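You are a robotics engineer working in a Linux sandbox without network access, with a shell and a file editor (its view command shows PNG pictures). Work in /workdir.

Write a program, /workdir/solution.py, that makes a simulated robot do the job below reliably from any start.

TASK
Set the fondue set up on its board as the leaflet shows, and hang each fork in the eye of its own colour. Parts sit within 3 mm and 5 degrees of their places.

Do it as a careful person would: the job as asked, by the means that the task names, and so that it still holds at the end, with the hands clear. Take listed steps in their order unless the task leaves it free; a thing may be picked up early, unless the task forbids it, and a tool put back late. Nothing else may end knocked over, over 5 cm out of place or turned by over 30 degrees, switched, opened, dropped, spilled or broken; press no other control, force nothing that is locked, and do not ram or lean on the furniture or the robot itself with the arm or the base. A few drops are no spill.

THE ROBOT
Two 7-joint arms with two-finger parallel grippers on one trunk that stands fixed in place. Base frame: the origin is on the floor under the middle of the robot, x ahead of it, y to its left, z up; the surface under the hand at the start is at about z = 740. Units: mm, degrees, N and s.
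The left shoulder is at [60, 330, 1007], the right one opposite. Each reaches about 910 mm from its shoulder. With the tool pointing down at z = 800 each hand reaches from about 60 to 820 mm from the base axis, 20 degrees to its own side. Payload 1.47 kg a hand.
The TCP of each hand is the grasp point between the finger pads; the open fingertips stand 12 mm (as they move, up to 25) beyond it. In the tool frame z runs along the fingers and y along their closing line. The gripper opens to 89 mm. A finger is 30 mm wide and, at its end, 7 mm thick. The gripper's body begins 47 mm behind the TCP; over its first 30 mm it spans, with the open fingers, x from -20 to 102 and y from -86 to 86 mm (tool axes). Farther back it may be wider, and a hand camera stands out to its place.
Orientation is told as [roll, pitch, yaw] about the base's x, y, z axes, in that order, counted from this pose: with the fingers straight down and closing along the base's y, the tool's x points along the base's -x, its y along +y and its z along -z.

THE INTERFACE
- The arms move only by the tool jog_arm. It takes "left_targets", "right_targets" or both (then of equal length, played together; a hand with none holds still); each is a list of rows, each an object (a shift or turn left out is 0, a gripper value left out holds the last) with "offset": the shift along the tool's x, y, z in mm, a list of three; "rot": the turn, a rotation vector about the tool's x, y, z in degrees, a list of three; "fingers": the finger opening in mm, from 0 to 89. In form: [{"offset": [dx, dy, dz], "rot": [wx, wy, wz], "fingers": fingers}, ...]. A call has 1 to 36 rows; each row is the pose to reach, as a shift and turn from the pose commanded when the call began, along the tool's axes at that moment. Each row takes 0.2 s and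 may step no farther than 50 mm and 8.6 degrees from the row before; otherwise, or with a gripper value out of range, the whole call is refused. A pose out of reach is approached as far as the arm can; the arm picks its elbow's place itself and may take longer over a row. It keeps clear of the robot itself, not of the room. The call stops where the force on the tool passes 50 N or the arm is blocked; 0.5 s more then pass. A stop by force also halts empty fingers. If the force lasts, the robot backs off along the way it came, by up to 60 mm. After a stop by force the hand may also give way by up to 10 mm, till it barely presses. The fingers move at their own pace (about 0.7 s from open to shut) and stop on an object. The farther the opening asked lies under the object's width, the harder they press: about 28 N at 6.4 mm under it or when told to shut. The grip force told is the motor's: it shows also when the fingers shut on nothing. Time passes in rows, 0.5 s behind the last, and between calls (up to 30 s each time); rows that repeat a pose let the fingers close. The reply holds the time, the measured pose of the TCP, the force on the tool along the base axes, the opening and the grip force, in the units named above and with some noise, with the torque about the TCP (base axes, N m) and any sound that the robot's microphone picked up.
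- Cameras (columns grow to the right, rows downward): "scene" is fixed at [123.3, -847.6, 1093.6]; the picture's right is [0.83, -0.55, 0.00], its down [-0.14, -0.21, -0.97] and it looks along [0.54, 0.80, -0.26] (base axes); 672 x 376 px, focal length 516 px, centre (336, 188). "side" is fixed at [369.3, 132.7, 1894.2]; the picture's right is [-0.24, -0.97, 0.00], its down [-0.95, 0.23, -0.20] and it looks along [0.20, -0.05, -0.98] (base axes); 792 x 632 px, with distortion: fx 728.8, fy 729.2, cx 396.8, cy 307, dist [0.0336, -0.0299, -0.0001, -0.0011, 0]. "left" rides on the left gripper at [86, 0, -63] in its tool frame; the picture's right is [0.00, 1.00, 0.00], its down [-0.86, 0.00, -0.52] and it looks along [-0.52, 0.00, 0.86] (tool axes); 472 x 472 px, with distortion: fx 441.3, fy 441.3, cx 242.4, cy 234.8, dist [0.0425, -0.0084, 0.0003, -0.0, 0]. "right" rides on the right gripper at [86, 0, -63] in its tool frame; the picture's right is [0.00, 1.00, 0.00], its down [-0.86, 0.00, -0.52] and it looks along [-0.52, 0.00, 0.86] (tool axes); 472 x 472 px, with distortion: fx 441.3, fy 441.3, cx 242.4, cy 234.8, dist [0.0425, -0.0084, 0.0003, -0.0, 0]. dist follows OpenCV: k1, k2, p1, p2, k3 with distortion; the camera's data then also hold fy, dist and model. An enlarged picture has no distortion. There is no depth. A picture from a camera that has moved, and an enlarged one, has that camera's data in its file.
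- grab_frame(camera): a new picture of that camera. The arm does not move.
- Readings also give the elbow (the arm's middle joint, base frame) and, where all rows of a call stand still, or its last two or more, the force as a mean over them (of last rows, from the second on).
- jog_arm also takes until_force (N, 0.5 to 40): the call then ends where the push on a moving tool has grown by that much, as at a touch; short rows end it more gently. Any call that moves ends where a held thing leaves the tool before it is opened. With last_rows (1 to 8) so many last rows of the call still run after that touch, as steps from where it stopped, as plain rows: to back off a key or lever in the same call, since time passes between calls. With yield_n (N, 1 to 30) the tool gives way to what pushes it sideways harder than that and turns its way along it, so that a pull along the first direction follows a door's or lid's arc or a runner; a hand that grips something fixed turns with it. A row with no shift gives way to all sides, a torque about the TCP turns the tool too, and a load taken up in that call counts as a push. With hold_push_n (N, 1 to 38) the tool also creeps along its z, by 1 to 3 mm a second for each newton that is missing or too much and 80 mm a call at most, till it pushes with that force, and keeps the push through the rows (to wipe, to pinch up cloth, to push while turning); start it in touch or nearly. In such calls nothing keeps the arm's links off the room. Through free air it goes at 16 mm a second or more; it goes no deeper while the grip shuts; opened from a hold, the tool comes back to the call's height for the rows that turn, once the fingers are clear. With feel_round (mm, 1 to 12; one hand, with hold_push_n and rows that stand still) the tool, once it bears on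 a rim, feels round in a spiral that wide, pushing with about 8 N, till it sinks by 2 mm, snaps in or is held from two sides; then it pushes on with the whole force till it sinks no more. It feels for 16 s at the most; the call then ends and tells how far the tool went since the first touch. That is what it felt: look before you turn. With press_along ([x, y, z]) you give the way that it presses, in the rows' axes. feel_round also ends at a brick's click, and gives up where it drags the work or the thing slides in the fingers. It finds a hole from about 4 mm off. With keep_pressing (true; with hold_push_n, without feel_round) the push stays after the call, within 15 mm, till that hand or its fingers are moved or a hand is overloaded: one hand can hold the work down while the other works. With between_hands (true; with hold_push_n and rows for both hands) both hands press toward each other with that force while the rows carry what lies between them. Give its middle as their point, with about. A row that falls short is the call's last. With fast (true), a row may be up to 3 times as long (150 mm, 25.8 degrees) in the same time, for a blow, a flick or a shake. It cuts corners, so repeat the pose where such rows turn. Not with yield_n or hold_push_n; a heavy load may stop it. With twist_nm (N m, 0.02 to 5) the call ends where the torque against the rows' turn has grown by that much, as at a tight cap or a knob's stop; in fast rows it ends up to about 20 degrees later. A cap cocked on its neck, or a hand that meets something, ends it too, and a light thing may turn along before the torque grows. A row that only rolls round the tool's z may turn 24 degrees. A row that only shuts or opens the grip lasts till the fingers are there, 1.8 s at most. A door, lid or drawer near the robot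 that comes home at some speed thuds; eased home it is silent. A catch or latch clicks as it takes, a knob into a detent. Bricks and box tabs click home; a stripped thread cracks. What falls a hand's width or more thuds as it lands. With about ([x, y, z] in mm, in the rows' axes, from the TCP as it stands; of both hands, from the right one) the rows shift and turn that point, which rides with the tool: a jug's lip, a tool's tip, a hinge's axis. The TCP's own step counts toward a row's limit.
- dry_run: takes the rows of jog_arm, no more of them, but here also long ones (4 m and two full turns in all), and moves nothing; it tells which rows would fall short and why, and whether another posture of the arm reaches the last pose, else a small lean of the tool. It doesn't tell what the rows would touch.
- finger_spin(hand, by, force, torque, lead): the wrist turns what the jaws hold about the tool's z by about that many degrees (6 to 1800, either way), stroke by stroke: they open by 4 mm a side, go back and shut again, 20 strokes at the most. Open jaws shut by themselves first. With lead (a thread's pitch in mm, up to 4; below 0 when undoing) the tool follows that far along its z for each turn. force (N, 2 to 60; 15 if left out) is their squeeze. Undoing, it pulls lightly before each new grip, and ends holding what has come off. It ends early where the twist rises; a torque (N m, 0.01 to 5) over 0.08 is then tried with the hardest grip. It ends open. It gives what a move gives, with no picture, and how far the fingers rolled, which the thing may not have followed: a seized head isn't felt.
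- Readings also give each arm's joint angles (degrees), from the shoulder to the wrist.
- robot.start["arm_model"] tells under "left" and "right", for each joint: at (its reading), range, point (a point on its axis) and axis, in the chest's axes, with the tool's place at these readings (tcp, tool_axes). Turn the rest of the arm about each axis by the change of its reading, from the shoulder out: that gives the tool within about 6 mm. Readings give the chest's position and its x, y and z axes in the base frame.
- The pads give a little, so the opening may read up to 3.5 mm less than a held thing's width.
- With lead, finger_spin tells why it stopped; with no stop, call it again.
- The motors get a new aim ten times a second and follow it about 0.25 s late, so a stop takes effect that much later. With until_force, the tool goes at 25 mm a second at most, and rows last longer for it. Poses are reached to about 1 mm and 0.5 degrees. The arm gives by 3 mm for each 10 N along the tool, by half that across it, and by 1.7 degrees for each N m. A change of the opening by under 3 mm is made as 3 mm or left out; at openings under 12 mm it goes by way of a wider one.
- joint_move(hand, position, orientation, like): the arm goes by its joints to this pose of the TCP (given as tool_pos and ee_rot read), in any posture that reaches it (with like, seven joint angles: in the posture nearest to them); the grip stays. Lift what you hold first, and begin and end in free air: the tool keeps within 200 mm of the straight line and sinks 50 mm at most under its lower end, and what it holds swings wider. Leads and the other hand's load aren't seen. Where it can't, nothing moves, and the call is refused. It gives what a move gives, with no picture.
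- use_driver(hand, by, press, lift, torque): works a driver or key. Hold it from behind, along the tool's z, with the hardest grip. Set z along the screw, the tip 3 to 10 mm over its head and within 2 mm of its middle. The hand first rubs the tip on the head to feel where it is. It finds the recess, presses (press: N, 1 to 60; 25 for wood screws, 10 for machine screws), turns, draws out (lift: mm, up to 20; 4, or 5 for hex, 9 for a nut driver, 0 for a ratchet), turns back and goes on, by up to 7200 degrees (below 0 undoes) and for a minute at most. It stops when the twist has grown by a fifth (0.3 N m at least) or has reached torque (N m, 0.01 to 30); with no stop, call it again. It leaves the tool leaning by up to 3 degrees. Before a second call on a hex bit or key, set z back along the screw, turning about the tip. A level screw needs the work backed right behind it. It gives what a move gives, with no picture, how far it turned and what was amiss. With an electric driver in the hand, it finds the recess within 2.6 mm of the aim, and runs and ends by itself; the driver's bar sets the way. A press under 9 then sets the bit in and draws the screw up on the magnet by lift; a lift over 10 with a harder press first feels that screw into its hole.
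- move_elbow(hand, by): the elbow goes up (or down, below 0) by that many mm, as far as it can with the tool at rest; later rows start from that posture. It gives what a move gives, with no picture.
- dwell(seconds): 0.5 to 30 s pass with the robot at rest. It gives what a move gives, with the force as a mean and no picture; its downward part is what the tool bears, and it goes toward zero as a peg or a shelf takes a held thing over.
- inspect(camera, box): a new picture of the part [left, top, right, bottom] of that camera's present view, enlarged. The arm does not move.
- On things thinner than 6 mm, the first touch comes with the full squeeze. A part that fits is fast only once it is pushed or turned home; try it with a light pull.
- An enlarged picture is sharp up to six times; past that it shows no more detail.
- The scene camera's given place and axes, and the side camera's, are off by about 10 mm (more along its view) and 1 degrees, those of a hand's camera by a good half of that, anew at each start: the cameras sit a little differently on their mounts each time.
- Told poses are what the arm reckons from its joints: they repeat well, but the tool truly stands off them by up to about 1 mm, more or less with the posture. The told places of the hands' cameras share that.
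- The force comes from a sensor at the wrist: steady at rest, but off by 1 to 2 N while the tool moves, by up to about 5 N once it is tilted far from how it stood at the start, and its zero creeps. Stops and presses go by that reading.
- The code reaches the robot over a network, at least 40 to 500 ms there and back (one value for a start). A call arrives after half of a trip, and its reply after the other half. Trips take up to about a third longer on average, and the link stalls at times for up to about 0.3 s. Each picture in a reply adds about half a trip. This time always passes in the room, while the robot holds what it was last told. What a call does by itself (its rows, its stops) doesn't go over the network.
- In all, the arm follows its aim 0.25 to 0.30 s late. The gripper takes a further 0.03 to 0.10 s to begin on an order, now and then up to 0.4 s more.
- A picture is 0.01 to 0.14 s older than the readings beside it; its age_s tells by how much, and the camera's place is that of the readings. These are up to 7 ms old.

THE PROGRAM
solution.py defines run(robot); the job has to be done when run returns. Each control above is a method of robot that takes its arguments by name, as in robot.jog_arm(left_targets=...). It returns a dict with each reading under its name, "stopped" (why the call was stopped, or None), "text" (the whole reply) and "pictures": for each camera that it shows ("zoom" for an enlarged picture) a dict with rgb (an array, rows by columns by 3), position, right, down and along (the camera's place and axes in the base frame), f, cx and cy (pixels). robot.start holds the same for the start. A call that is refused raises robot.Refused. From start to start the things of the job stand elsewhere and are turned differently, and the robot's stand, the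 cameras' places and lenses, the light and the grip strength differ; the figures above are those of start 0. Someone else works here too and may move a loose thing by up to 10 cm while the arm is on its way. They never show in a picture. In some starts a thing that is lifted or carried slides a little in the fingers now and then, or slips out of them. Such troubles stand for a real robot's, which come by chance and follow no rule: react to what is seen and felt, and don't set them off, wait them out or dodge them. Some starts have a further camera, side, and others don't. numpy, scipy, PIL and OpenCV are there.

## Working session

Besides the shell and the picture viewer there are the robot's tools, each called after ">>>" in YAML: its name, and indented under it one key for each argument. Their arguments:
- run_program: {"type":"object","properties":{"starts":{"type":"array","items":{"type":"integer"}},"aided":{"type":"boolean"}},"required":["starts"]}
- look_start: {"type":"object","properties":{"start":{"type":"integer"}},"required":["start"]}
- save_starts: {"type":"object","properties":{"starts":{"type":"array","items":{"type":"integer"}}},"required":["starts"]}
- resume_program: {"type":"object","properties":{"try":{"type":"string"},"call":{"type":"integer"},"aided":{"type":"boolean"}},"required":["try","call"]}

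Start 0 reads:
time_s: 0.0
left_tool_pos: [366.0, 139.3, 1080.9]
left_ee_rot: [0.0, 0.0, 0.0]
left_contact_force: [0.0, 0.0, 0.0]
left_moment: [0.0, 0.0, 0.0]
left_finger_gap: 89.0
left_finger_force: 0.0
left_joint angles: [61.3, -25.3, -23.0, 120.5, -9.7, 83.1, -138.5]
left_elbow: [38.9, 410.9, 1293.0]
right_tool_pos: [427.9, -176.6, 1078.1]
right_ee_rot: [0.0, 0.0, 0.0]
right_contact_force: [0.0, 0.0, 0.0]
right_moment: [0.0, 0.0, 0.0]
right_finger_gap: 89.0
right_finger_force: 0.1
right_joint angles: [83.4, -26.1, -48.2, 114.0, -19.3, 84.4, -139.7]
right_elbow: [87.9, -430.9, 1285.9]
chest position: [0.0, 0.1, 1006.9]
chest axes: [[1.0, 0.0, 0.0], [0.0, 1.0, 0.0], [0.0, 0.0, 1.0]]
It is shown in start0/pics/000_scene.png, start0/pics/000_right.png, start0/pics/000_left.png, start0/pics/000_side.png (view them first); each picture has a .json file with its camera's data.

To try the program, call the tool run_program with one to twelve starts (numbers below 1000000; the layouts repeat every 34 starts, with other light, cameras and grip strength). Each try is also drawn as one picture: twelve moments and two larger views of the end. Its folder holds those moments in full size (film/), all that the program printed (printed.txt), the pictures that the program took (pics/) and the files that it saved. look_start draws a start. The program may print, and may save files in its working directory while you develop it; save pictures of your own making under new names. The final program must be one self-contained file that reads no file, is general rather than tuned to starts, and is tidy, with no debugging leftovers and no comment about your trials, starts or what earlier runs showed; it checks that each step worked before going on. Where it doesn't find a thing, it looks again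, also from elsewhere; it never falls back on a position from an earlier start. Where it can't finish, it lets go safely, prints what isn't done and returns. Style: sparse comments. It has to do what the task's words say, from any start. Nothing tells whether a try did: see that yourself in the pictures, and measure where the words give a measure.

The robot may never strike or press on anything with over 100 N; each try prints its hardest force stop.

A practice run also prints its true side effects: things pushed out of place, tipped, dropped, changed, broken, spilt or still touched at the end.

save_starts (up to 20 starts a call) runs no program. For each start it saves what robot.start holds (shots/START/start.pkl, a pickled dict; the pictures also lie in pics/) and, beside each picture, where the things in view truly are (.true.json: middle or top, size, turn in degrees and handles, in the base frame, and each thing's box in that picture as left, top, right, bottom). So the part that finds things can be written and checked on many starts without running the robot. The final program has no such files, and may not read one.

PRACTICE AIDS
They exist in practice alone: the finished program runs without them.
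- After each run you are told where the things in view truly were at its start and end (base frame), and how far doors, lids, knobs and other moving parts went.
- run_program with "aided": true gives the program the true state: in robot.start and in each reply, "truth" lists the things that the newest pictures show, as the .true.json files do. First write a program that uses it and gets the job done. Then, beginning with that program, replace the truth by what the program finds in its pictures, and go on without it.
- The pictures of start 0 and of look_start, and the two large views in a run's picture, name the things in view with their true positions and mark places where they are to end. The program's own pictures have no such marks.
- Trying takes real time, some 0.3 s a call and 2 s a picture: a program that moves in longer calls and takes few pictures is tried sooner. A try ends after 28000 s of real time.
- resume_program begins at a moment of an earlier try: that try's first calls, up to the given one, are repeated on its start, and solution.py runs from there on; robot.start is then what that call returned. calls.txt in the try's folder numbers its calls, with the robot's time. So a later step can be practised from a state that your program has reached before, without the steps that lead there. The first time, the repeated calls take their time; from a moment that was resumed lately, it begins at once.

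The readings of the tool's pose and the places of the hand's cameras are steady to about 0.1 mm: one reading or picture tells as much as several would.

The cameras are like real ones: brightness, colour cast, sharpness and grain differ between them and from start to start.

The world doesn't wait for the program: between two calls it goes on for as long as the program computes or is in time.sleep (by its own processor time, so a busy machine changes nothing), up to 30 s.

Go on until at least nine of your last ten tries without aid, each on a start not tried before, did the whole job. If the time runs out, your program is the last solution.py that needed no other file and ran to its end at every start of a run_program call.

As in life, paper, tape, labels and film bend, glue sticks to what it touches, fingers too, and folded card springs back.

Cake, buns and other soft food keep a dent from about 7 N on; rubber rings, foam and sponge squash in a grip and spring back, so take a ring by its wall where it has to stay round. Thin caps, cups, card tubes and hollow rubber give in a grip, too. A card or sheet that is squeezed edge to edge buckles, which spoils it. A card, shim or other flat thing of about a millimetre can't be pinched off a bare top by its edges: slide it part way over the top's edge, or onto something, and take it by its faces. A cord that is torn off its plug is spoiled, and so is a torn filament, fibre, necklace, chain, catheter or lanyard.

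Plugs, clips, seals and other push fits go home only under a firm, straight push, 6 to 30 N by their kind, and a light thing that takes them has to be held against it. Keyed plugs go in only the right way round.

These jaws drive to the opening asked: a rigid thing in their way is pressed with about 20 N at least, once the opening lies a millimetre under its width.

```bash
cd /workdir; ls -laR . | head -60; nproc; free -g; python3 -c "import numpy, scipy, cv2, PIL; print(numpy.__version__, scipy.__version__, cv2.__version__, PIL.__version__)"
```

```text
.:
total 16
drwxr-xr-x  4 agent agent 4096 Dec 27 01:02 .
drwxr-xr-x 22 root  root  4096 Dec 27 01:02 ..
drwxr-xr-x  2 agent agent 4096 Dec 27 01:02 pics
drwxr-xr-x  3 agent agent 4096 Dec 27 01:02 start0

./pics:
total 8
drwxr-xr-x 2 agent agent 4096 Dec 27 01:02 .
drwxr-xr-x 4 agent agent 4096 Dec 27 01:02 ..

./start0:
total 12
drwxr-xr-x 3 agent agent 4096 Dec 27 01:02 .
drwxr-xr-x 4 agent agent 4096 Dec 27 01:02 ..
drwxr-xr-x 2 agent agent 4096 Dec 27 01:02 pics

./start0/pics:
total 1716
drwxr-xr-x 2 agent agent   4096 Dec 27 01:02 .
drwxr-xr-x 3 agent agent   4096 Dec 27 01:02 ..
-rw-r--r-- 1 agent agent    271 Jan  1  1970 000_left.json
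-rw-r--r-- 1 agent agent 320678 Jan  1  1970 000_left.png
-rw-r--r-- 1 agent agent    272 Jan  1  1970 000_right.json
-rw-r--r-- 1 agent agent 332650 Jan  1  1970 000_right.png
-rw-r--r-- 1 agent agent    197 Jan  1  1970 000_scene.json
-rw-r--r-- 1 agent agent 426519 Jan  1  1970 000_scene.png
-rw-r--r-- 1 agent agent    274 Jan  1  1970 000_side.json
-rw-r--r-- 1 agent agent 639071 Jan  1  1970 000_side.png
2
               total        used        free      shared  buff/cache   available
Mem:               3           0           3           0           0           3
Swap:              0           0           0
2.3.5 1.16.1 4.12.0 12.3.0
```

View /workdir/start0/pics/000_scene.png

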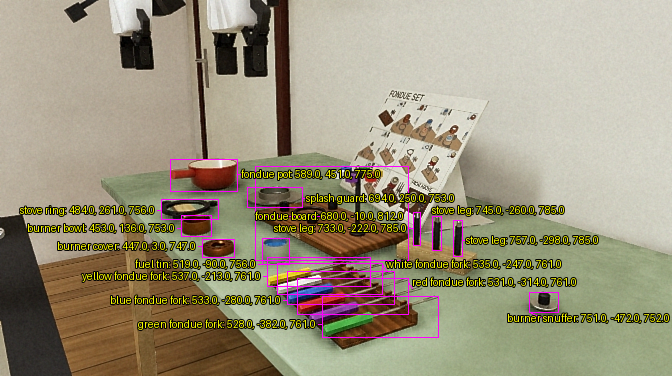

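View /workdir/start0/pics/000_right.png

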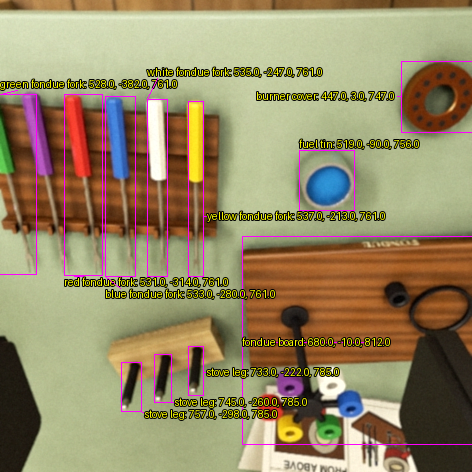

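View /workdir/start0/pics/000_left.png

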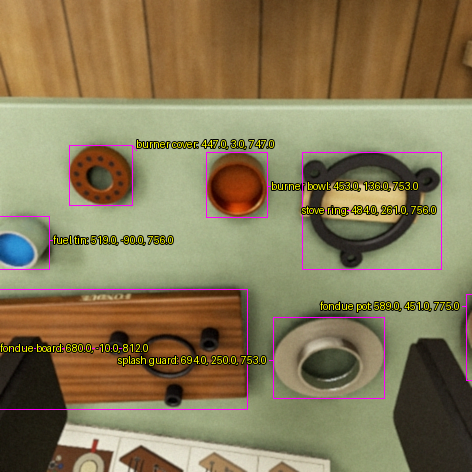

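View /workdir/start0/pics/000_side.png

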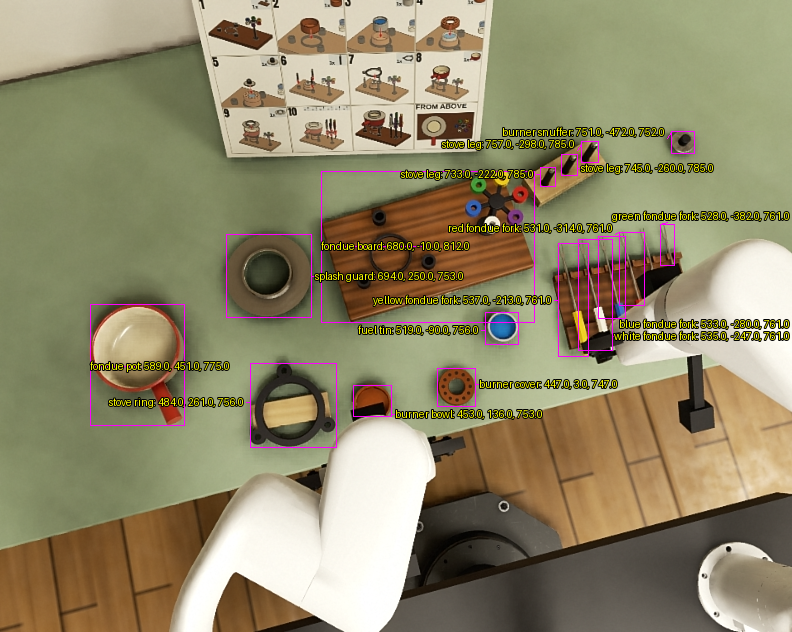

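>>> save_starts:
  starts: [0,1,2,3,4,5,6,7,8,9,10,11,12,13,14,15,16,17,18,19]

```text
shots/0: start.pkl, pics/000_scene.true.json, pics/000_right.true.json, pics/000_left.true.json, pics/000_side.true.json
shots/1: start.pkl, pics/000_scene.true.json, pics/000_right.true.json, pics/000_left.true.json, pics/000_side.true.json
shots/2: start.pkl, pics/000_scene.true.json, pics/000_right.true.json, pics/000_left.true.json, pics/000_side.true.json
shots/3: start.pkl, pics/000_scene.true.json, pics/000_right.true.json, pics/000_left.true.json, pics/000_side.true.json
shots/4: start.pkl, pics/000_scene.true.json, pics/000_right.true.json, pics/000_left.true.json, pics/000_side.true.json
shots/5: start.pkl, pics/000_scene.true.json, pics/000_right.true.json, pics/000_left.true.json, pics/000_side.true.json
shots/6: start.pkl, pics/000_scene.true.json, pics/000_right.true.json, pics/000_left.true.json, pics/000_side.true.json
shots/7: start.pkl, pics/000_scene.true.json, pics/000_right.true.json, pics/000_left.true.json, pics/000_side.true.json
shots/8: start.pkl, pics/000_scene.true.json, pics/000_right.true.json, pics/000_left.true.json, pics/000_side.true.json
shots/9: start.pkl, pics/000_scene.true.json, pics/000_right.true.json, pics/000_left.true.json, pics/000_side.true.json
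shots/10: start.pkl, pics/000_scene.true.json, pics/000_right.true.json, pics/000_left.true.json, pics/000_side.true.json
shots/11: start.pkl, pics/000_scene.true.json, pics/000_right.true.json, pics/000_left.true.json, pics/000_side.true.json
shots/12: start.pkl, pics/000_scene.true.json, pics/000_right.true.json, pics/000_left.true.json, pics/000_side.true.json
shots/13: start.pkl, pics/000_scene.true.json, pics/000_right.true.json, pics/000_left.true.json, pics/000_side.true.json
shots/14: start.pkl, pics/000_scene.true.json, pics/000_right.true.json, pics/000_left.true.json, pics/000_side.true.json
shots/15: start.pkl, pics/000_scene.true.json, pics/000_right.true.json, pics/000_left.true.json, pics/000_side.true.json
shots/16: start.pkl, pics/000_scene.true.json, pics/000_right.true.json, pics/000_left.true.json, pics/000_side.true.json
shots/17: start.pkl, pics/000_scene.true.json, pics/000_right.true.json, pics/000_left.true.json, pics/000_side.true.json
shots/18: start.pkl, pics/000_scene.true.json, pics/000_right.true.json, pics/000_left.true.json, pics/000_side.true.json
shots/19: start.pkl, pics/000_scene.true.json, pics/000_right.true.json, pics/000_left.true.json, pics/000_side.true.json
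```

```bash
cd /workdir; cat start0/pics/*.json; ls shots shots/0 shots/0/pics; cat shots/0/pics/*side*.true.json
```

```text
{"position": [278.6, 139.2, 1143.8], "right": [-0.0001, 1.0, -0.0008], "down": [0.8562, 0.0004, 0.5167], "along": [0.5167, -0.0006, -0.8562], "f": 441.3, "cx": 242.4, "cy": 234.8, "fy": 441.3, "dist": [0.0425, -0.0084, 0.0003, -0.0, 0], "model": "radial", "age_s": 0.041}{"position": [341.5, -176.5, 1140.2], "right": [-0.0003, 1.0, -0.0008], "down": [0.8559, 0.0007, 0.5172], "along": [0.5172, -0.0005, -0.8559], "f": 441.3, "cx": 242.4, "cy": 234.8, "fy": 441.3, "dist": [0.0425, -0.0084, 0.0003, -0.0, 0], "model": "radial", "age_s": 0.022}{"position": [123.3, -847.6, 1093.6], "right": [0.8323, -0.5543, 0.0], "down": [-0.1428, -0.2144, -0.9663], "along": [0.5356, 0.8042, -0.2576], "f": 516.5, "cx": 336.0, "cy": 188.0, "age_s": 0.096}{"position": [369.3, 132.7, 1894.2], "right": [-0.2395, -0.9709, 0.0], "down": [-0.9505, 0.2345, -0.204], "along": [0.198, -0.0488, -0.979], "f": 728.8, "cx": 396.8, "cy": 307.0, "fy": 729.2, "dist": [0.0336, -0.0299, -0.0001, -0.0011, 0], "model": "radial", "age_s": 0.092}shots:
0
1
10
11
12
13
14
15
16
17
18
19
2
3
4
5
6
7
8
9

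shots/0:
pics
start.pkl

shots/0/pics:
000_left.json
000_left.png
000_left.true.json
000_right.json
000_right.png
000_right.true.json
000_scene.json
000_scene.png
000_scene.true.json
000_side.json
000_side.png
000_side.true.json
{"time_s": 0.0, "things": [{"name": "fondue board", "centre": [680.0, -10.0, 812.0], "size": [310.0, 170.0, 145.0], "yaw": -87.0, "tilt": 0, "foot_top_z": [740.0, 885.0], "box": [321, 171, 534, 322]}, {"name": "stove leg", "centre": [733.0, -222.0, 785.0], "size": [12.0, 12.0, 80.0], "yaw": -72.0, "tilt": 0, "foot_top_z": [745.0, 825.0], "box": [540, 167, 555, 186]}, {"name": "stove leg", "centre": [745.0, -260.0, 785.0], "size": [12.0, 12.0, 80.0], "yaw": -72.0, "tilt": 0, "foot_top_z": [745.0, 825.0], "box": [561, 154, 577, 175]}, {"name": "stove leg", "centre": [757.0, -298.0, 785.0], "size": [12.0, 12.0, 80.0], "yaw": -72.0, "tilt": 0, "foot_top_z": [745.0, 825.0], "box": [581, 141, 598, 162]}, {"name": "burner bowl", "centre": [453.0, 136.0, 753.0], "size": [58.0, 58.0, 26.0], "yaw": -83.0, "tilt": 0, "foot_top_z": [740.0, 766.0], "box": [353, 385, 391, 416]}, {"name": "fuel tin", "centre": [519.0, -90.0, 756.0], "size": [47.0, 47.0, 32.0], "yaw": 99.0, "tilt": 0, "foot_top_z": [740.0, 772.0], "box": [485, 312, 518, 344]}, {"name": "burner cover", "centre": [447.0, 3.0, 747.0], "size": [58.0, 58.0, 14.0], "yaw": -14.0, "tilt": 0, "foot_top_z": [740.0, 754.0], "box": [437, 368, 475, 406]}, {"name": "burner snuffer", "centre": [751.0, -472.0, 752.0], "size": [38.0, 38.0, 24.0], "yaw": 34.0, "tilt": 0, "foot_top_z": [740.0, 764.0], "box": [671, 131, 694, 153]}, {"name": "stove ring", "centre": [484.0, 261.0, 756.0], "size": [130.0, 127.0, 8.0], "yaw": -94.0, "tilt": 0, "foot_top_z": [752.0, 760.0], "box": [250, 363, 336, 447]}, {"name": "fondue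 pot", "centre": [589.0, 451.0, 775.0], "size": [132.0, 192.0, 69.0], "yaw": -74.0, "tilt": 0, "foot_top_z": [740.0, 809.0], "box": [90, 304, 184, 425]}, {"name": "splash guard", "centre": [694.0, 250.0, 753.0], "size": [136.0, 136.0, 26.0], "yaw": -104.0, "tilt": 0, "foot_top_z": [740.0, 766.0], "box": [226, 234, 311, 317]}, {"name": "red fondue fork", "centre": [531.0, -314.0, 761.0], "size": [13.0, 13.0, 185.0], "yaw": -93.0, "tilt": 90, "foot_top_z": [754.0, 767.0], "box": [619, 232, 644, 305]}, {"name": "yellow fondue fork", "centre": [537.0, -213.0, 761.0], "size": [13.0, 13.0, 185.0], "yaw": -93.0, "tilt": 90, "foot_top_z": [754.0, 767.0], "box": [558, 243, 588, 356]}, {"name": "green fondue fork", "centre": [528.0, -382.0, 761.0], "size": [13.0, 13.0, 185.0], "yaw": -93.0, "tilt": 90, "foot_top_z": [754.0, 767.0], "box": [660, 224, 674, 265]}, {"name": "blue fondue fork", "centre": [533.0, -280.0, 761.0], "size": [13.0, 13.0, 185.0], "yaw": -93.0, "tilt": 90, "foot_top_z": [754.0, 767.0], "box": [598, 236, 625, 318]}, {"name": "white fondue fork", "centre": [535.0, -247.0, 761.0], "size": [13.0, 13.0, 185.0], "yaw": -93.0, "tilt": 90, "foot_top_z": [754.0, 767.0], "box": [578, 239, 612, 350]}]}
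```

>>> save_starts:
  starts: [20,21,22,23,24,25,26,27,28,29,30,31,32,33]

```text
shots/20: start.pkl, pics/000_scene.true.json, pics/000_right.true.json, pics/000_left.true.json, pics/000_side.true.json
shots/21: start.pkl, pics/000_scene.true.json, pics/000_right.true.json, pics/000_left.true.json, pics/000_side.true.json
shots/22: start.pkl, pics/000_scene.true.json, pics/000_right.true.json, pics/000_left.true.json, pics/000_side.true.json
shots/23: start.pkl, pics/000_scene.true.json, pics/000_right.true.json, pics/000_left.true.json, pics/000_side.true.json
shots/24: start.pkl, pics/000_scene.true.json, pics/000_right.true.json, pics/000_left.true.json, pics/000_side.true.json
shots/25: start.pkl, pics/000_scene.true.json, pics/000_right.true.json, pics/000_left.true.json, pics/000_side.true.json
shots/26: start.pkl, pics/000_scene.true.json, pics/000_right.true.json, pics/000_left.true.json, pics/000_side.true.json
shots/27: start.pkl, pics/000_scene.true.json, pics/000_right.true.json, pics/000_left.true.json, pics/000_side.true.json
shots/28: start.pkl, pics/000_scene.true.json, pics/000_right.true.json, pics/000_left.true.json, pics/000_side.true.json
shots/29: start.pkl, pics/000_scene.true.json, pics/000_right.true.json, pics/000_left.true.json, pics/000_side.true.json
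shots/30: start.pkl, pics/000_scene.true.json, pics/000_right.true.json, pics/000_left.true.json, pics/000_side.true.json
shots/31: start.pkl, pics/000_scene.true.json, pics/000_right.true.json, pics/000_left.true.json, pics/000_side.true.json
shots/32: start.pkl, pics/000_scene.true.json, pics/000_right.true.json, pics/000_left.true.json, pics/000_side.true.json
shots/33: start.pkl, pics/000_scene.true.json, pics/000_right.true.json, pics/000_left.true.json, pics/000_side.true.json
```

```bash
cd /workdir; python3 -c "
import pickle,numpy as np
s=pickle.load(open('shots/0/start.pkl','rb'))
for k,v in s.items():
    if k=='pictures':
        for c,p in v.items(): print(c,{a:(b.shape if a=='rgb' else b) for a,b in p.items()})
    else: print(k,v)
"
```

```text
stopped None
text time_s: 0.0
left_tool_pos: [366.0, 139.3, 1080.9]
left_ee_rot: [0.0, 0.0, 0.0]
left_contact_force: [0.0, 0.0, 0.0]
left_moment: [0.0, 0.0, 0.0]
left_finger_gap: 89.0
left_finger_force: 0.0
left_joint angles: [61.3, -25.3, -23.0, 120.5, -9.7, 83.1, -138.5]
left_elbow: [38.9, 410.9, 1293.0]
right_tool_pos: [427.9, -176.6, 1078.1]
right_ee_rot: [0.0, 0.0, 0.0]
right_contact_force: [0.0, 0.0, 0.0]
right_moment: [0.0, 0.0, 0.0]
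right_finger_gap: 89.0
right_finger_force: 0.1
right_joint angles: [83.4, -26.1, -48.2, 114.0, -19.3, 84.4, -139.7]
right_elbow: [87.9, -430.9, 1285.9]
chest position: [0.0, 0.1, 1006.9]
chest axes: [[1.0, 0.0, 0.0], [0.0, 1.0, 0.0], [0.0, 0.0, 1.0]]
time_s 0.0
left_tool_pos [366.0, 139.3, 1080.9]
left_ee_rot [0.0, 0.0, 0.0]
left_contact_force [0.0, 0.0, 0.0]
left_moment [0.0, 0.0, 0.0]
left_finger_gap 89.0
left_finger_force 0.0
left_joint angles [61.3, -25.3, -23.0, 120.5, -9.7, 83.1, -138.5]
left_elbow [38.9, 410.9, 1293.0]
right_tool_pos [427.9, -176.6, 1078.1]
right_ee_rot [0.0, 0.0, 0.0]
right_contact_force [0.0, 0.0, 0.0]
right_moment [0.0, 0.0, 0.0]
right_finger_gap 89.0
right_finger_force 0.1
right_joint angles [83.4, -26.1, -48.2, 114.0, -19.3, 84.4, -139.7]
right_elbow [87.9, -430.9, 1285.9]
chest position [0.0, 0.1, 1006.9]
chest axes [[1.0, 0.0, 0.0], [0.0, 1.0, 0.0], [0.0, 0.0, 1.0]]
scene {'position': array([ 123.3, -847.6, 1093.6]), 'right': array([ 0.8323, -0.5543,  0.    ]), 'down': array([-0.1428, -0.2144, -0.9663]), 'along': array([ 0.5356,  0.8042, -0.2576]), 'f': 516.5, 'cx': 336.0, 'cy': 188.0, 'age_s': 0.096, 'rgb': (376, 672, 3)}
right {'position': array([ 341.5, -176.5, 1140.2]), 'right': array([-3.e-04,  1.e+00, -8.e-04]), 'down': array([8.559e-01, 7.000e-04, 5.172e-01]), 'along': array([ 5.172e-01, -5.000e-04, -8.559e-01]), 'f': 441.3, 'cx': 242.4, 'cy': 234.8, 'fy': 441.3, 'dist': array([ 0.0425, -0.0084,  0.0003, -0.    ,  0.    ]), 'model': 'radial', 'age_s': 0.022, 'rgb': (472, 472, 3)}
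left {'position': array([ 278.6,  139.2, 1143.8]), 'right': array([-1.e-04,  1.e+00, -8.e-04]), 'down': array([8.562e-01, 4.000e-04, 5.167e-01]), 'along': array([ 5.167e-01, -6.000e-04, -8.562e-01]), 'f': 441.3, 'cx': 242.4, 'cy': 234.8, 'fy': 441.3, 'dist': array([ 0.0425, -0.0084,  0.0003, -0.    ,  0.    ]), 'model': 'radial', 'age_s': 0.041, 'rgb': (472, 472, 3)}
side {'position': array([ 369.3,  132.7, 1894.2]), 'right': array([-0.2395, -0.9709,  0.    ]), 'down': array([-0.9505,  0.2345, -0.204 ]), 'along': array([ 0.198 , -0.0488, -0.979 ]), 'f': 728.8, 'cx': 396.8, 'cy': 307.0, 'fy': 729.2, 'dist': array([ 0.0336, -0.0299, -0.0001, -0.0011,  0.    ]), 'model': 'radial', 'age_s': 0.092, 'rgb': (632, 792, 3)}
arm_model {'left': {'at': [61.35, -25.29, -22.98, 120.45, -9.65, 83.15, -138.51], 'range': [[-175.0, 175.0], [-116.0, 118.0], [-175.0, 175.0], [-3.0, 181.0], [-175.0, 175.0], [-95.0, 178.0], [-175.0, 175.0]], 'point': [[60.0, 330.0, 0.0], [60.0, 330.0, 0.0], [0.0, 439.8, 264.9], [38.9, 411.3, 285.6], [308.9, 189.5, 320.6], [308.9, 189.5, 320.6], [365.8, 139.1, 223.6]], 'axis': [[0.0, 0.0, -1.0], [0.8775, 0.4795, 0.0], [0.2048, -0.3748, -0.9042], [0.6386, 0.7512, -0.1668], [-0.7433, 0.6583, 0.1192], [0.663, 0.7486, -0.0003], [0.0001, 0.0003, 1.0]], 'slides': [False, False, False, False, False, False, False], 'tcp': [365.8, 139.1, 73.8], 'tool_axes': [[-1.0, 0.0007, 0.0001], [0.0007, 1.0, -0.0003], [-0.0001, -0.0003, -1.0]]}, 'right': {'at': [83.44, -26.1, -48.18, 114.01, -19.27, 84.39, -139.68], 'range': [[-175.0, 175.0], [-116.0, 118.0], [-175.0, 175.0], [-3.0, 181.0], [-175.0, 175.0], [-95.0, 178.0], [-175.0, 175.0]], 'point': [[60.0, -330.0, 0.0], [60.0, -330.0, 0.0], [45.3, -458.1, 263.1], [87.7, -431.3, 278.5], [369.7, -225.8, 317.9], [369.7, -225.8, 317.9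], [427.8, -176.6, 221.0]], 'axis': [[0.0, 0.0, 1.0], [-0.9935, 0.1142, 0.0], [-0.0502, -0.4371, 0.898], [-0.586, 0.741, 0.3279], [0.7592, 0.6435, -0.0975], [-0.6467, 0.7628, -0.0007], [0.0007, -0.0003, -1.0]], 'slides': [False, False, False, False, False, False, False], 'tcp': [427.9, -176.7, 71.2], 'tool_axes': [[-1.0, 0.0005, -0.0007], [0.0005, 1.0, -0.0003], [0.0007, -0.0003, -1.0]]}}
```

```bash
cd /workdir; mkdir -p dev; cat > dev/mont.py <<'E'
import pickle,numpy as np,cv2,sys
cam=sys.argv[1]; ids=eval(sys.argv[2]); nc=int(sys.argv[3]); sc=float(sys.argv[4])
ims=[]
for i in ids:
    s=pickle.load(open(f'shots/{i}/start.pkl','rb'))
    im=s['pictures'][cam]['rgb'][...,::-1].copy()
    im=cv2.resize(im,None,fx=sc,fy=sc,interpolation=cv2.INTER_AREA)
    cv2.putText(im,str(i),(5,25),0,0.9,(0,0,255),2)
    ims.append(im)
h=max(i.shape[0] for i in ims);w=max(i.shape[1] for i in ims)
ims=[np.pad(i,((0,h-i.shape[0]),(0,w-i.shape[1]),(0,0))) for i in ims]
while len(ims)%nc: ims.append(ims[0]*0)
cv2.imwrite('dev/m.png',np.vstack([np.hstack(ims[i:i+nc]) for i in range(0,len(ims),nc)]))
E
python3 dev/mont.py side "range(0,12)" 4 0.6
python3 -c "
import pickle,json,glob
for i in range(34):
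    s=pickle.load(open(f'shots/{i}/start.pkl','rb'))
    T={}
    for f in glob.glob(f'shots/{i}/pics/*.true.json'):
        for t in json.load(open(f))['things']: T[(t['name'],tuple(t['centre']))]=t
    P=s['pictures']
    print(i,s['left_tool_pos'],s['right_tool_pos'],s['chest position'],P['scene']['position'],P['side']['position'],P['left']['rgb'].shape,P['left']['f'],len(T), [ (t['centre'],t['yaw'],t['size']) for t in T.values() if 'board' in t['name']])
"
```

```text
0 [366.0, 139.3, 1080.9] [427.9, -176.6, 1078.1] [0.0, 0.1, 1006.9] [ 123.3 -847.6 1093.6] [ 369.3  132.7 1894.2] (472, 472, 3) 441.3 16 [([680.0, -10.0, 812.0], -87.0, [310.0, 170.0, 145.0])]
1 [442.3, 136.6, 994.8] [434.3, -159.8, 1018.1] [0.1, 0.1, 1007.0] [ 154.  -777.1 1223.8] [ 240.9  183.8 1904.9] (472, 472, 3) 441.3 16 [([547.0, 43.0, 812.0], -92.0, [310.0, 170.0, 145.0])]
2 [389.2, 49.5, 1084.7] [456.1, -288.4, 1005.7] [0.1, -0.1, 1007.1] [  40.2  789.6 1256.7] [ 451.2 -306.1 1880.8] (472, 472, 3) 441.3 16 [([679.0, -60.0, 812.0], -87.0, [310.0, 170.0, 145.0])]
3 [435.5, 157.2, 1007.6] [409.0, -216.4, 1021.8] [0.0, 0.1, 1006.9] [  66.1  806.2 1129. ] [ 108.9  238.8 2178.9] (472, 472, 3) 441.3 16 [([660.0, -50.0, 812.0], -90.0, [310.0, 170.0, 145.0])]
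4 [459.8, 244.2, 1058.3] [418.1, -199.0, 1088.0] [0.0, -0.1, 1006.9] [  134.9 -1126.4  1376.5] [ 615.1  194.5 1942.9] (472, 472, 3) 441.3 16 [([572.0, 97.0, 812.0], -91.0, [310.0, 170.0, 145.0])]
5 [384.8, 73.0, 1062.9] [381.5, -260.7, 1078.5] [0.0, 0.0, 1006.8] [  75.3 -949.2 1159.5] [  13.6   67.7 2208.6] (472, 472, 3) 441.3 16 [([579.0, -56.0, 812.0], -92.0, [310.0, 170.0, 145.0])]
6 [434.0, 162.5, 1046.0] [371.9, -123.5, 1091.2] [0.2, -0.0, 1007.0] [  90.2 -721.  1242.7] [ 365.7  -47.5 1917.5] (472, 472, 3) 441.3 16 [([677.0, 96.0, 812.0], -91.0, [310.0, 170.0, 145.0])]
7 [437.2, 151.9, 1011.2] [419.2, -197.1, 1086.7] [0.1, 0.0, 1007.0] [   94.5 -1120.8  1398.6] [ 718.9 -140.9 1923.9] (472, 472, 3) 441.3 16 [([657.0, -5.0, 812.0], -89.0, [310.0, 170.0, 145.0])]
8 [457.3, 72.2, 1041.1] [439.8, -377.0, 1071.5] [0.0, -0.1, 1006.8] [ 249.  -938.6 1335.6] [ 281.4   90.4 1906.7] (472, 472, 3) 441.3 16 [([610.0, -100.0, 812.0], -90.0, [310.0, 170.0, 145.0])]
9 [445.1, 127.5, 1005.9] [389.2, -250.6, 1049.8] [-0.1, -0.2, 1006.8] [ -219.9 -1088.1  1176.6] [ 170.3  120.3 1867.8] (472, 472, 3) 441.3 16 [([646.0, -11.0, 812.0], -92.0, [310.0, 170.0, 145.0])]
10 [371.1, 124.3, 1089.2] [417.3, -327.6, 1095.7] [0.2, -0.0, 1007.1] [  447.6 -1248.8  1298.2] [ 301.4  -25.3 1857.4] (472, 472, 3) 441.3 16 [([646.0, -56.0, 812.0], -86.0, [310.0, 170.0, 145.0])]
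11 [386.8, 60.7, 1050.3] [437.4, -359.4, 1049.7] [0.1, 0.0, 1006.9] [ 511.6 -989.6 1275. ] [ 706.3  -77.6 1942.6] (472, 472, 3) 441.3 16 [([628.0, -60.0, 812.0], -89.0, [310.0, 170.0, 145.0])]
12 [427.4, 177.0, 1017.7] [504.1, -278.2, 1004.1] [0.1, -0.1, 1007.0] [ -15.5  867.2 1214.8] [ 290.1 -131.7 2218.3] (472, 472, 3) 441.3 16 [([660.0, 50.0, 812.0], -90.0, [310.0, 170.0, 145.0])]
13 [443.8, 129.9, 1049.3] [366.7, -282.2, 1087.3] [0.0, -0.1, 1007.1] [ -130.  -1133.9  1319.8] [ 349.7 -104.7 1963.6] (472, 472, 3) 441.3 16 [([660.0, -50.0, 812.0], -90.0, [310.0, 170.0, 145.0])]
14 [431.8, 166.4, 1060.9] [420.3, -194.6, 1037.3] [0.1, -0.1, 1007.0] [  11.5 -763.1 1093.8] [ 140.7  174.3 1882.1] (472, 472, 3) 441.3 16 [([635.0, 48.0, 812.0], -92.0, [310.0, 170.0, 145.0])]
15 [505.5, 95.0, 1029.4] [397.3, -237.3, 1082.5] [-0.1, 0.0, 1006.9] [ 363.1 -909.8 1335.7] [ 528.6 -172.4 1940.6] (472, 472, 3) 441.3 16 [([715.0, -54.0, 812.0], -91.0, [310.0, 170.0, 145.0])]
16 [450.3, 106.0, 987.6] [445.1, -250.6, 1026.3] [-0.1, -0.1, 1007.0] [ 127.9  971.4 1161.1] [ 140.3  143.7 1854. ] (472, 472, 3) 441.3 16 [([642.0, -5.0, 812.0], -91.0, [310.0, 170.0, 145.0])]
17 [421.3, 191.6, 1068.4] [362.1, -149.4, 1088.1] [0.0, -0.0, 1007.0] [ -103.  -1168.3  1256.4] [  -6.1  -12.7 2250.8] (472, 472, 3) 441.3 16 [([579.0, 37.0, 812.0], -90.0, [310.0, 170.0, 145.0])]
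18 [442.3, 134.9, 1052.7] [376.1, -269.2, 1096.3] [0.2, -0.0, 1007.0] [ -76.5 -708.3 1103.2] [ 327.4  163.2 1930.4] (472, 472, 3) 441.3 16 [([663.0, -6.0, 812.0], -91.0, [310.0, 170.0, 145.0])]
19 [442.8, 134.4, 1039.9] [385.4, -256.7, 1070.3] [-0.1, 0.0, 1007.0] [ -49.3 1139.  1146. ] [ 339.2 -247.5 1839.3] (472, 472, 3) 441.3 16 [([681.0, -61.0, 812.0], -90.0, [310.0, 170.0, 145.0])]
20 [485.5, 222.9, 991.6] [420.9, -191.9, 1020.8] [0.1, 0.1, 1007.0] [ 105.5 -786.4 1072.1] [ 270.6  270.6 1885.9] (472, 472, 3) 441.3 16 [([630.0, 43.0, 812.0], -87.0, [310.0, 170.0, 145.0])]
21 [390.6, 27.2, 1078.6] [434.0, -311.3, 1038.2] [0.0, 0.2, 1007.2] [ -79.8 -817.5 1150.5] [ 120.   168.3 1856.5] (472, 472, 3) 441.3 16 [([525.0, -57.0, 812.0], -85.0, [310.0, 170.0, 145.0])]
22 [423.6, 186.6, 1085.5] [428.9, -174.0, 1029.6] [0.0, -0.1, 1007.1] [ 162.4 1010.6 1127.3] [ 359.2 -138.9 1902.2] (472, 472, 3) 441.3 16 [([714.0, 43.0, 812.0], 93.0, [310.0, 170.0, 145.0])]
23 [441.6, 138.8, 1050.3] [423.1, -188.4, 1085.0] [0.1, 0.0, 1007.0] [  56.2 -710.6 1156.7] [ 330.4  150.8 1883. ] (472, 472, 3) 441.3 16 [([610.0, 50.0, 812.0], -90.0, [310.0, 170.0, 145.0])]
24 [378.8, 101.1, 1079.9] [398.8, -235.0, 1079.9] [-0.0, -0.1, 1006.9] [ 318.6 -950.7 1113.5] [ 653.    14.7 1967. ] (472, 472, 3) 441.3 16 [([590.0, -5.0, 812.0], -89.0, [310.0, 170.0, 145.0])]
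25 [385.7, 68.1, 1079.2] [408.2, -218.3, 1096.3] [-0.0, -0.0, 1007.0] [ 179.  -863.7 1065.8] [ 242.4  245.4 1866.7] (472, 472, 3) 441.3 16 [([560.0, 0.0, 812.0], -90.0, [310.0, 170.0, 145.0])]
26 [448.6, 113.6, 998.1] [567.2, -300.9, 994.7] [-0.0, -0.2, 1007.0] [ 532.1 1003.3 1199. ] [ 314.5  -25.3 1892.9] (472, 472, 3) 441.3 16 [([660.0, 0.0, 812.0], -90.0, [310.0, 170.0, 145.0])]
27 [439.6, 141.8, 1046.0] [407.8, -218.8, 1035.6] [-0.0, 0.1, 1007.0] [  36.1 -825.1 1187. ] [ 307.2  215.8 1912.2] (472, 472, 3) 441.3 16 [([631.0, -9.0, 812.0], -93.0, [310.0, 170.0, 145.0])]
28 [388.0, 55.2, 1078.4] [410.8, -341.9, 1055.4] [0.1, -0.0, 1007.1] [ -34.6 -952.  1131.3] [ 230.9  143.  1923.1] (472, 472, 3) 441.3 16 [([622.0, -107.0, 812.0], -91.0, [310.0, 170.0, 145.0])]
29 [583.9, 295.5, 991.7] [446.5, -120.6, 1002.4] [0.1, -0.0, 1007.0] [ 208.6 -814.1 1198.1] [ 583.2  127.6 1921.5] (472, 472, 3) 441.3 16 [([610.0, 100.0, 812.0], -90.0, [310.0, 170.0, 145.0])]
30 [443.2, 133.1, 1023.6] [413.3, -208.1, 1034.0] [0.0, 0.1, 1006.9] [ 451.8  978.8 1086.5] [ 740.    22.2 1885.5] (472, 472, 3) 441.3 16 [([507.0, -5.0, 812.0], -90.0, [310.0, 170.0, 145.0])]
31 [429.9, 171.3, 1022.0] [407.7, -219.8, 1047.9] [0.1, -0.1, 1006.9] [  70.9 1016.4 1072.6] [ 228.5   94.7 1903.6] (472, 472, 3) 441.3 16 [([667.0, 39.0, 812.0], -87.0, [310.0, 170.0, 145.0])]
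32 [375.2, 111.3, 1080.8] [378.6, -266.2, 1066.7] [0.0, -0.1, 1006.9] [  88.1 -899.8 1232.5] [  -7.8  111.9 2205.1] (472, 472, 3) 441.3 16 [([535.0, 0.0, 812.0], -90.0, [310.0, 170.0, 145.0])]
33 [439.1, 145.9, 1053.5] [475.6, -233.1, 993.1] [0.1, 0.1, 1006.9] [ 462.6 1008.6 1333.5] [ 318.   197.  1896.9] (472, 472, 3) 441.3 16 [([671.0, 44.0, 812.0], -93.0, [310.0, 170.0, 145.0])]
```

View /workdir/dev/m.png

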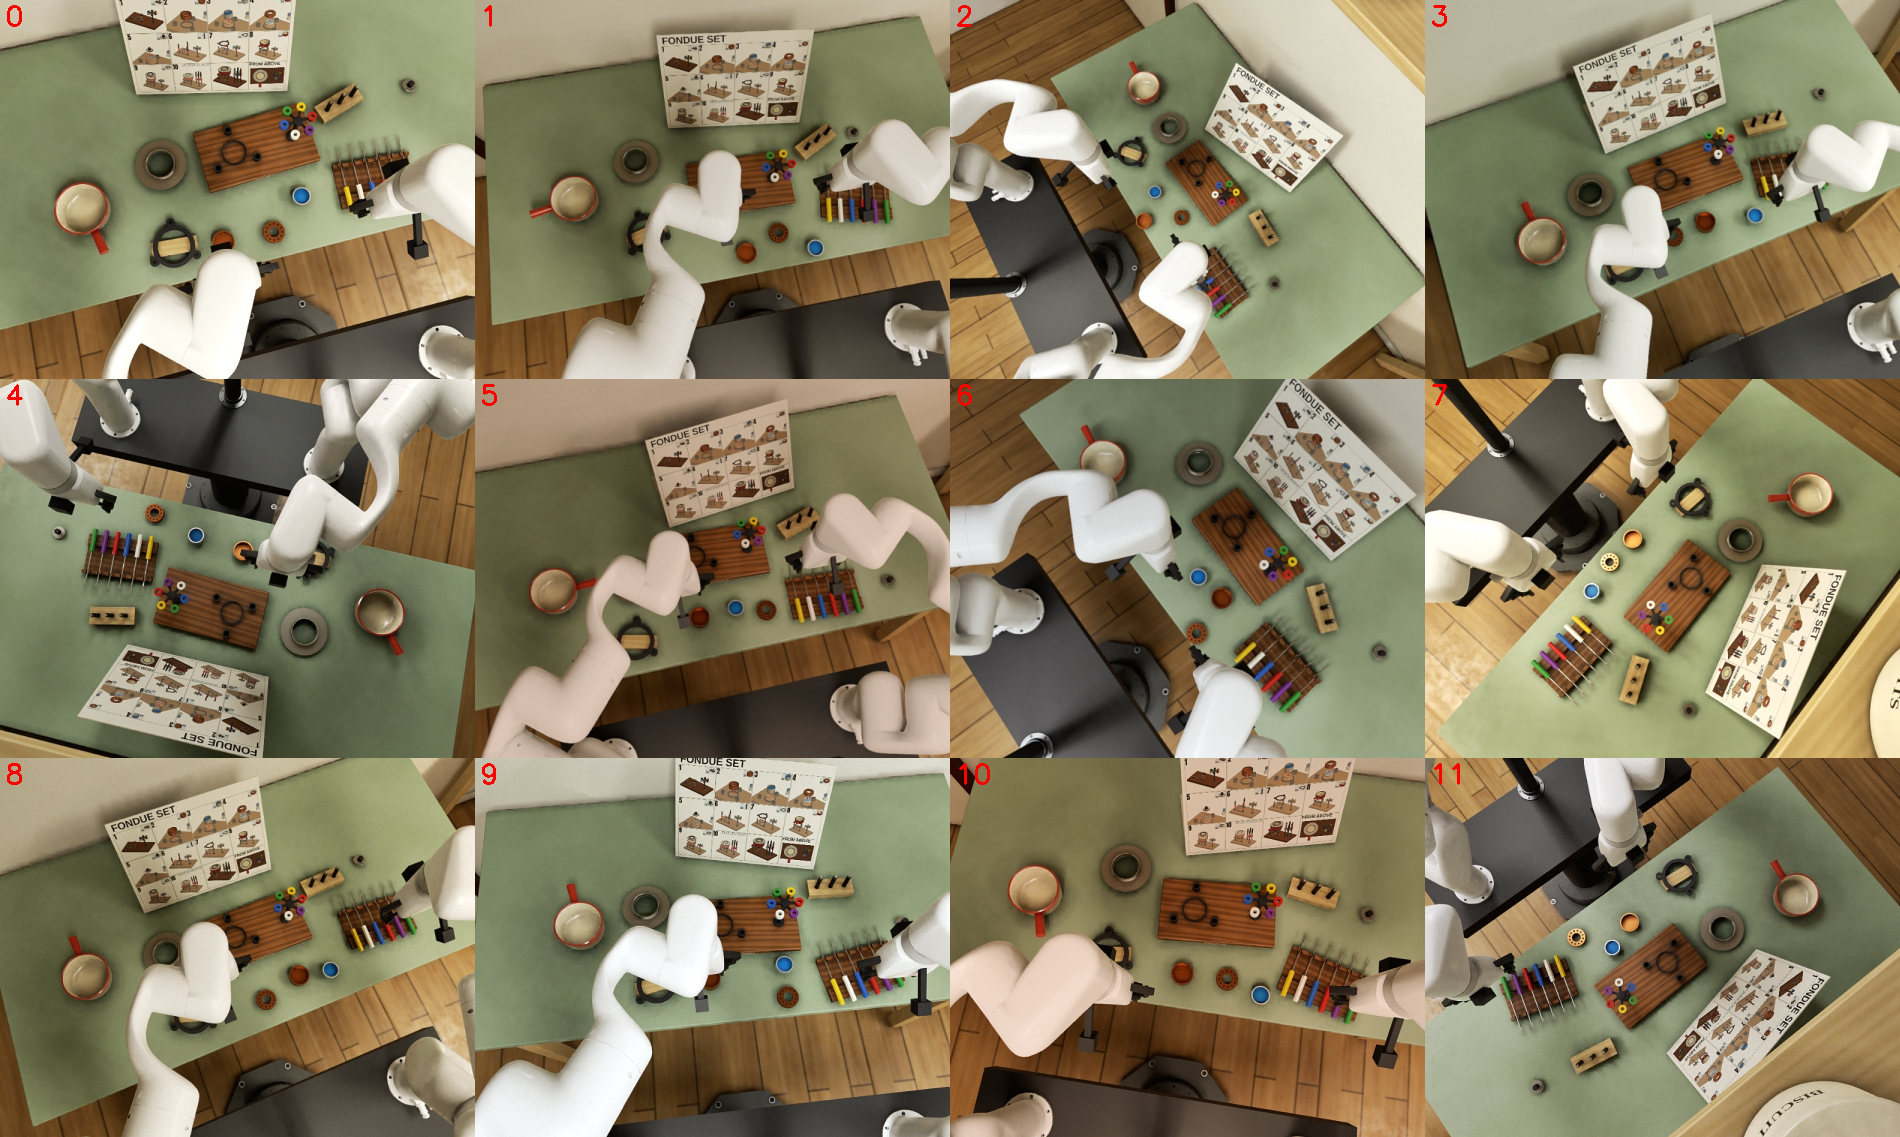

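```bash
cd /workdir; python3 dev/mont.py side "range(12,34)" 5 0.5
python3 -c "
import pickle,json,glob,collections
import numpy as np
D=collections.defaultdict(list)
for i in range(34):
    T={}
    for f in glob.glob(f'shots/{i}/pics/*.true.json'):
        for t in json.load(open(f))['things']: T[(t['name'],tuple(t['centre']))]=t
    for t in T.values(): D[t['name']].append((i,t))
for n,L in D.items():
    c=np.array([t['centre'] for i,t in L]); print(n,len(L),c.min(0),c.max(0),set(tuple(t['size']) for i,t in L),set(tuple(t['foot_top_z']) for i,t in L), set(k for i,t in L for k in t))
    if n in('fondue pot','stove ring','stove leg','red fondue fork','burner snuffer','fondue board'): print('   ',[(i,int(t['centre'][0]),int(t['centre'][1]),int(t['yaw'])) for i,t in L][:40])
"
```

```text
fondue board 34 [ 507. -107.  812.] [715. 100. 812.] {(310.0, 170.0, 145.0)} {(740.0, 885.0)} {'name', 'foot_top_z', 'tilt', 'centre', 'yaw', 'box', 'size'}
    [(0, 680, -10, -87), (1, 547, 43, -92), (2, 679, -60, -87), (3, 660, -50, -90), (4, 572, 97, -91), (5, 579, -56, -92), (6, 677, 96, -91), (7, 657, -5, -89), (8, 610, -100, -90), (9, 646, -11, -92), (10, 646, -56, -86), (11, 628, -60, -89), (12, 660, 50, -90), (13, 660, -50, -90), (14, 635, 48, -92), (15, 715, -54, -91), (16, 642, -5, -91), (17, 579, 37, -90), (18, 663, -6, -91), (19, 681, -61, -90), (20, 630, 43, -87), (21, 525, -57, -85), (22, 714, 43, 93), (23, 610, 50, -90), (24, 590, -5, -89), (25, 560, 0, -90), (26, 660, 0, -90), (27, 631, -9, -93), (28, 622, -107, -91), (29, 610, 100, -90), (30, 507, -5, -90), (31, 667, 39, -87), (32, 535, 0, -90), (33, 671, 44, -93)]
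stove leg 102 [ 614. -418.  785.] [ 766. -132.  785.] {(12.0, 12.0, 80.0)} {(745.0, 825.0)} {'name', 'foot_top_z', 'tilt', 'centre', 'yaw', 'size'}
    [(0, 733, -222, -72), (0, 745, -260, -72), (0, 757, -298, -72), (1, 618, -180, -63), (1, 636, -216, -63), (1, 654, -252, -63), (2, 758, -285, -94), (2, 755, -325, -94), (2, 752, -365, -94), (3, 722, -305, -96), (3, 717, -345, -96), (3, 713, -384, -96), (4, 653, -138, -77), (4, 661, -177, -77), (4, 670, -216, -77), (5, 614, -295, -71), (5, 627, -333, -71), (5, 640, -371, -71), (6, 742, -132, -113), (6, 726, -169, -113), (6, 710, -205, -113), (7, 704, -238, -67), (7, 720, -275, -67), (7, 736, -312, -67), (8, 677, -316, -88), (8, 679, -356, -88), (8, 681, -396, -88), (9, 738, -238, -92), (9, 736, -278, -92), (9, 735, -318, -92), (10, 744, -264, -100), (10, 737, -303, -100), (10, 730, -342, -100), (11, 722, -296, -101), (11, 715, -336, -101), (11, 707, -375, -101), (12, 703, -191, -88), (12, 704, -231, -88), (12, 705, -271, -88), (13, 757, -279, -100)]
burner bowl 34 [ 338. -168.  753.] [536. 423. 753.] {(58.0, 58.0, 26.0)} {(740.0, 766.0)} {'name', 'foot_top_z', 'tilt', 'centre', 'yaw', 'box', 'size'}
fuel tin 34 [ 316. -307.  756.] [571. 143. 756.] {(47.0, 47.0, 32.0)} {(740.0, 772.0)} {'name', 'foot_top_z', 'tilt', 'centre', 'yaw', 'box', 'size'}
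burner cover 34 [ 303. -231.  747.] [543.  59. 747.] {(58.0, 58.0, 14.0)} {(740.0, 754.0)} {'name', 'foot_top_z', 'tilt', 'centre', 'yaw', 'box', 'size'}
burner snuffer 34 [ 389. -596.  752.] [ 894. -232.  752.] {(38.0, 38.0, 24.0)} {(740.0, 764.0)} {'name', 'foot_top_z', 'tilt', 'centre', 'yaw', 'size'}
    [(0, 751, -472, 34), (1, 648, -346, 32), (2, 671, -505, -142), (3, 749, -563, 147), (4, 457, -409, 133), (5, 389, -548, 157), (6, 776, -358, -4), (7, 894, -239, -16), (8, 705, -504, 46), (9, 607, -467, 34), (10, 702, -457, -148), (11, 684, -521, -49), (12, 866, -232, 147), (13, 605, -509, -169), (14, 830, -361, -180), (15, 671, -503, 179), (16, 662, -388, 35), (17, 505, -437, -87), (18, 812, -405, -7), (19, 703, -482, 6), (20, 862, -252, 56), (21, 710, -482, 102), (22, 813, -418, 24), (23, 868, -295, 108), (24, 777, -478, 157), (25, 717, -391, -59), (26, 862, -267, 128), (27, 767, -519, -77), (28, 807, -596, -17), (29, 635, -372, 175), (30, 653, -395, 76), (31, 734, -373, -60), (32, 413, -502, 27), (33, 649, -411, 4)]
stove ring 34 [367. 151. 756.] [529. 350. 756.] {(130.0, 127.0, 8.0)} {(752.0, 760.0)} {'name', 'foot_top_z', 'tilt', 'centre', 'yaw', 'box', 'size'}
    [(0, 484, 261, -94), (1, 457, 346, -77), (2, 504, 207, -54), (3, 484, 214, -88), (4, 367, 350, -91), (5, 377, 219, -103), (6, 484, 340, -87), (7, 508, 256, -97), (8, 454, 153, -108), (9, 510, 244, -79), (10, 500, 214, -81), (11, 440, 201, -95), (12, 492, 298, -77), (13, 529, 233, -90), (14, 446, 313, -84), (15, 518, 151, -85), (16, 467, 201, -88), (17, 405, 274, -89), (18, 472, 245, -94), (19, 508, 222, -77), (20, 440, 310, -63), (21, 419, 208, -91), (22, 516, 289, -94), (23, 426, 297, -81), (24, 420, 231, -93), (25, 430, 244, -94), (26, 483, 273, -111), (27, 508, 257, -87), (28, 447, 172, -96), (29, 427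, 260, -92), (30, 405, 265, -91), (31, 508, 292, -78), (32, 394, 263, -113), (33, 528, 337, -89)]
fondue pot 34 [494. 361. 775.] [833. 582. 775.] {(132.0, 192.0, 69.0)} {(740.0, 809.0)} {'name', 'foot_top_z', 'tilt', 'centre', 'yaw', 'box', 'size'}
    [(0, 589, 451, -74), (1, 575, 557, -168), (2, 688, 434, 173), (3, 641, 409, 96), (4, 501, 582, 126), (5, 554, 392, 0), (6, 494, 562, 171), (7, 751, 465, -43), (8, 678, 395, 93), (9, 706, 444, 101), (10, 592, 414, -70), (11, 675, 440, -96), (12, 561, 507, 123), (13, 833, 451, 155), (14, 754, 519, 75), (15, 661, 451, -56), (16, 617, 474, 66), (17, 671, 535, 97), (18, 673, 507, -159), (19, 611, 402, -81), (20, 749, 517, 111), (21, 561, 395, -59), (22, 701, 523, -159), (23, 586, 496, -73), (24, 618, 493, -131), (25, 521, 472, -84), (26, 719, 455, -78), (27, 689, 466, 149), (28, 547, 403, 92), (29, 582, 526, -70), (30, 760, 361, 81), (31, 707, 518, 142), (32, 642, 436, 100), (33, 704, 521, -105)]
splash guard 34 [549. 168. 753.] [756. 380. 753.] {(136.0, 136.0, 26.0)} {(740.0, 766.0)} {'name', 'foot_top_z', 'tilt', 'centre', 'yaw', 'box', 'size'}
red fondue fork 34 [ 405. -477.  761.] [ 621. -221.  761.] {(13.0, 13.0, 185.0)} {(754.0, 767.0)} {'name', 'foot_top_z', 'tilt', 'centre', 'yaw', 'size'}
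    [(0, 531, -314, -93), (1, 451, -312, -102), (2, 523, -403, -87), (3, 556, -360, -102), (4, 509, -221, -84), (5, 405, -364, -93), (6, 549, -231, -85), (7, 553, -361, -91), (8, 518, -477, -94), (9, 499, -324, -80), (10, 511, -372, -105), (11, 467, -376, -105), (12, 479, -296, -92), (13, 578, -366, -85), (14, 511, -264, -66), (15, 566, -366, -72), (16, 505, -338, -95), (17, 443, -279, -83), (18, 513, -357, -88), (19, 565, -417, -88), (20, 554, -324, -87), (21, 466, -416, -92), (22, 621, -310, -88), (23, 474, -288, -85), (24, 554, -346, -99), (25, 463, -331, -83), (26, 569, -368, -73), (27, 593, -333, -88), (28, 466, -459, -100), (29, 478, -238, -89), (30, 471, -311, -98), (31, 517, -275, -79), (32, 462, -333, -97), (33, 590, -277, -82)]
yellow fondue fork 34 [ 410. -375.  761.] [ 618. -119.  761.] {(13.0, 13.0, 185.0)} {(754.0, 767.0)} {'name', 'foot_top_z', 'tilt', 'centre', 'yaw', 'size'}
green fondue fork 34 [ 401. -545.  761.] [ 623. -288.  761.] {(13.0, 13.0, 185.0)} {(754.0, 767.0)} {'name', 'foot_top_z', 'tilt', 'centre', 'yaw', 'size'}
blue fondue fork 34 [ 407. -443.  761.] [ 620. -187.  761.] {(13.0, 13.0, 185.0)} {(754.0, 767.0)} {'name', 'foot_top_z', 'tilt', 'centre', 'yaw', 'size'}
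white fondue fork 34 [ 408. -409.  761.] [ 619. -153.  761.] {(13.0, 13.0, 185.0)} {(754.0, 767.0)} {'name', 'foot_top_z', 'tilt', 'centre', 'yaw', 'size'}
```

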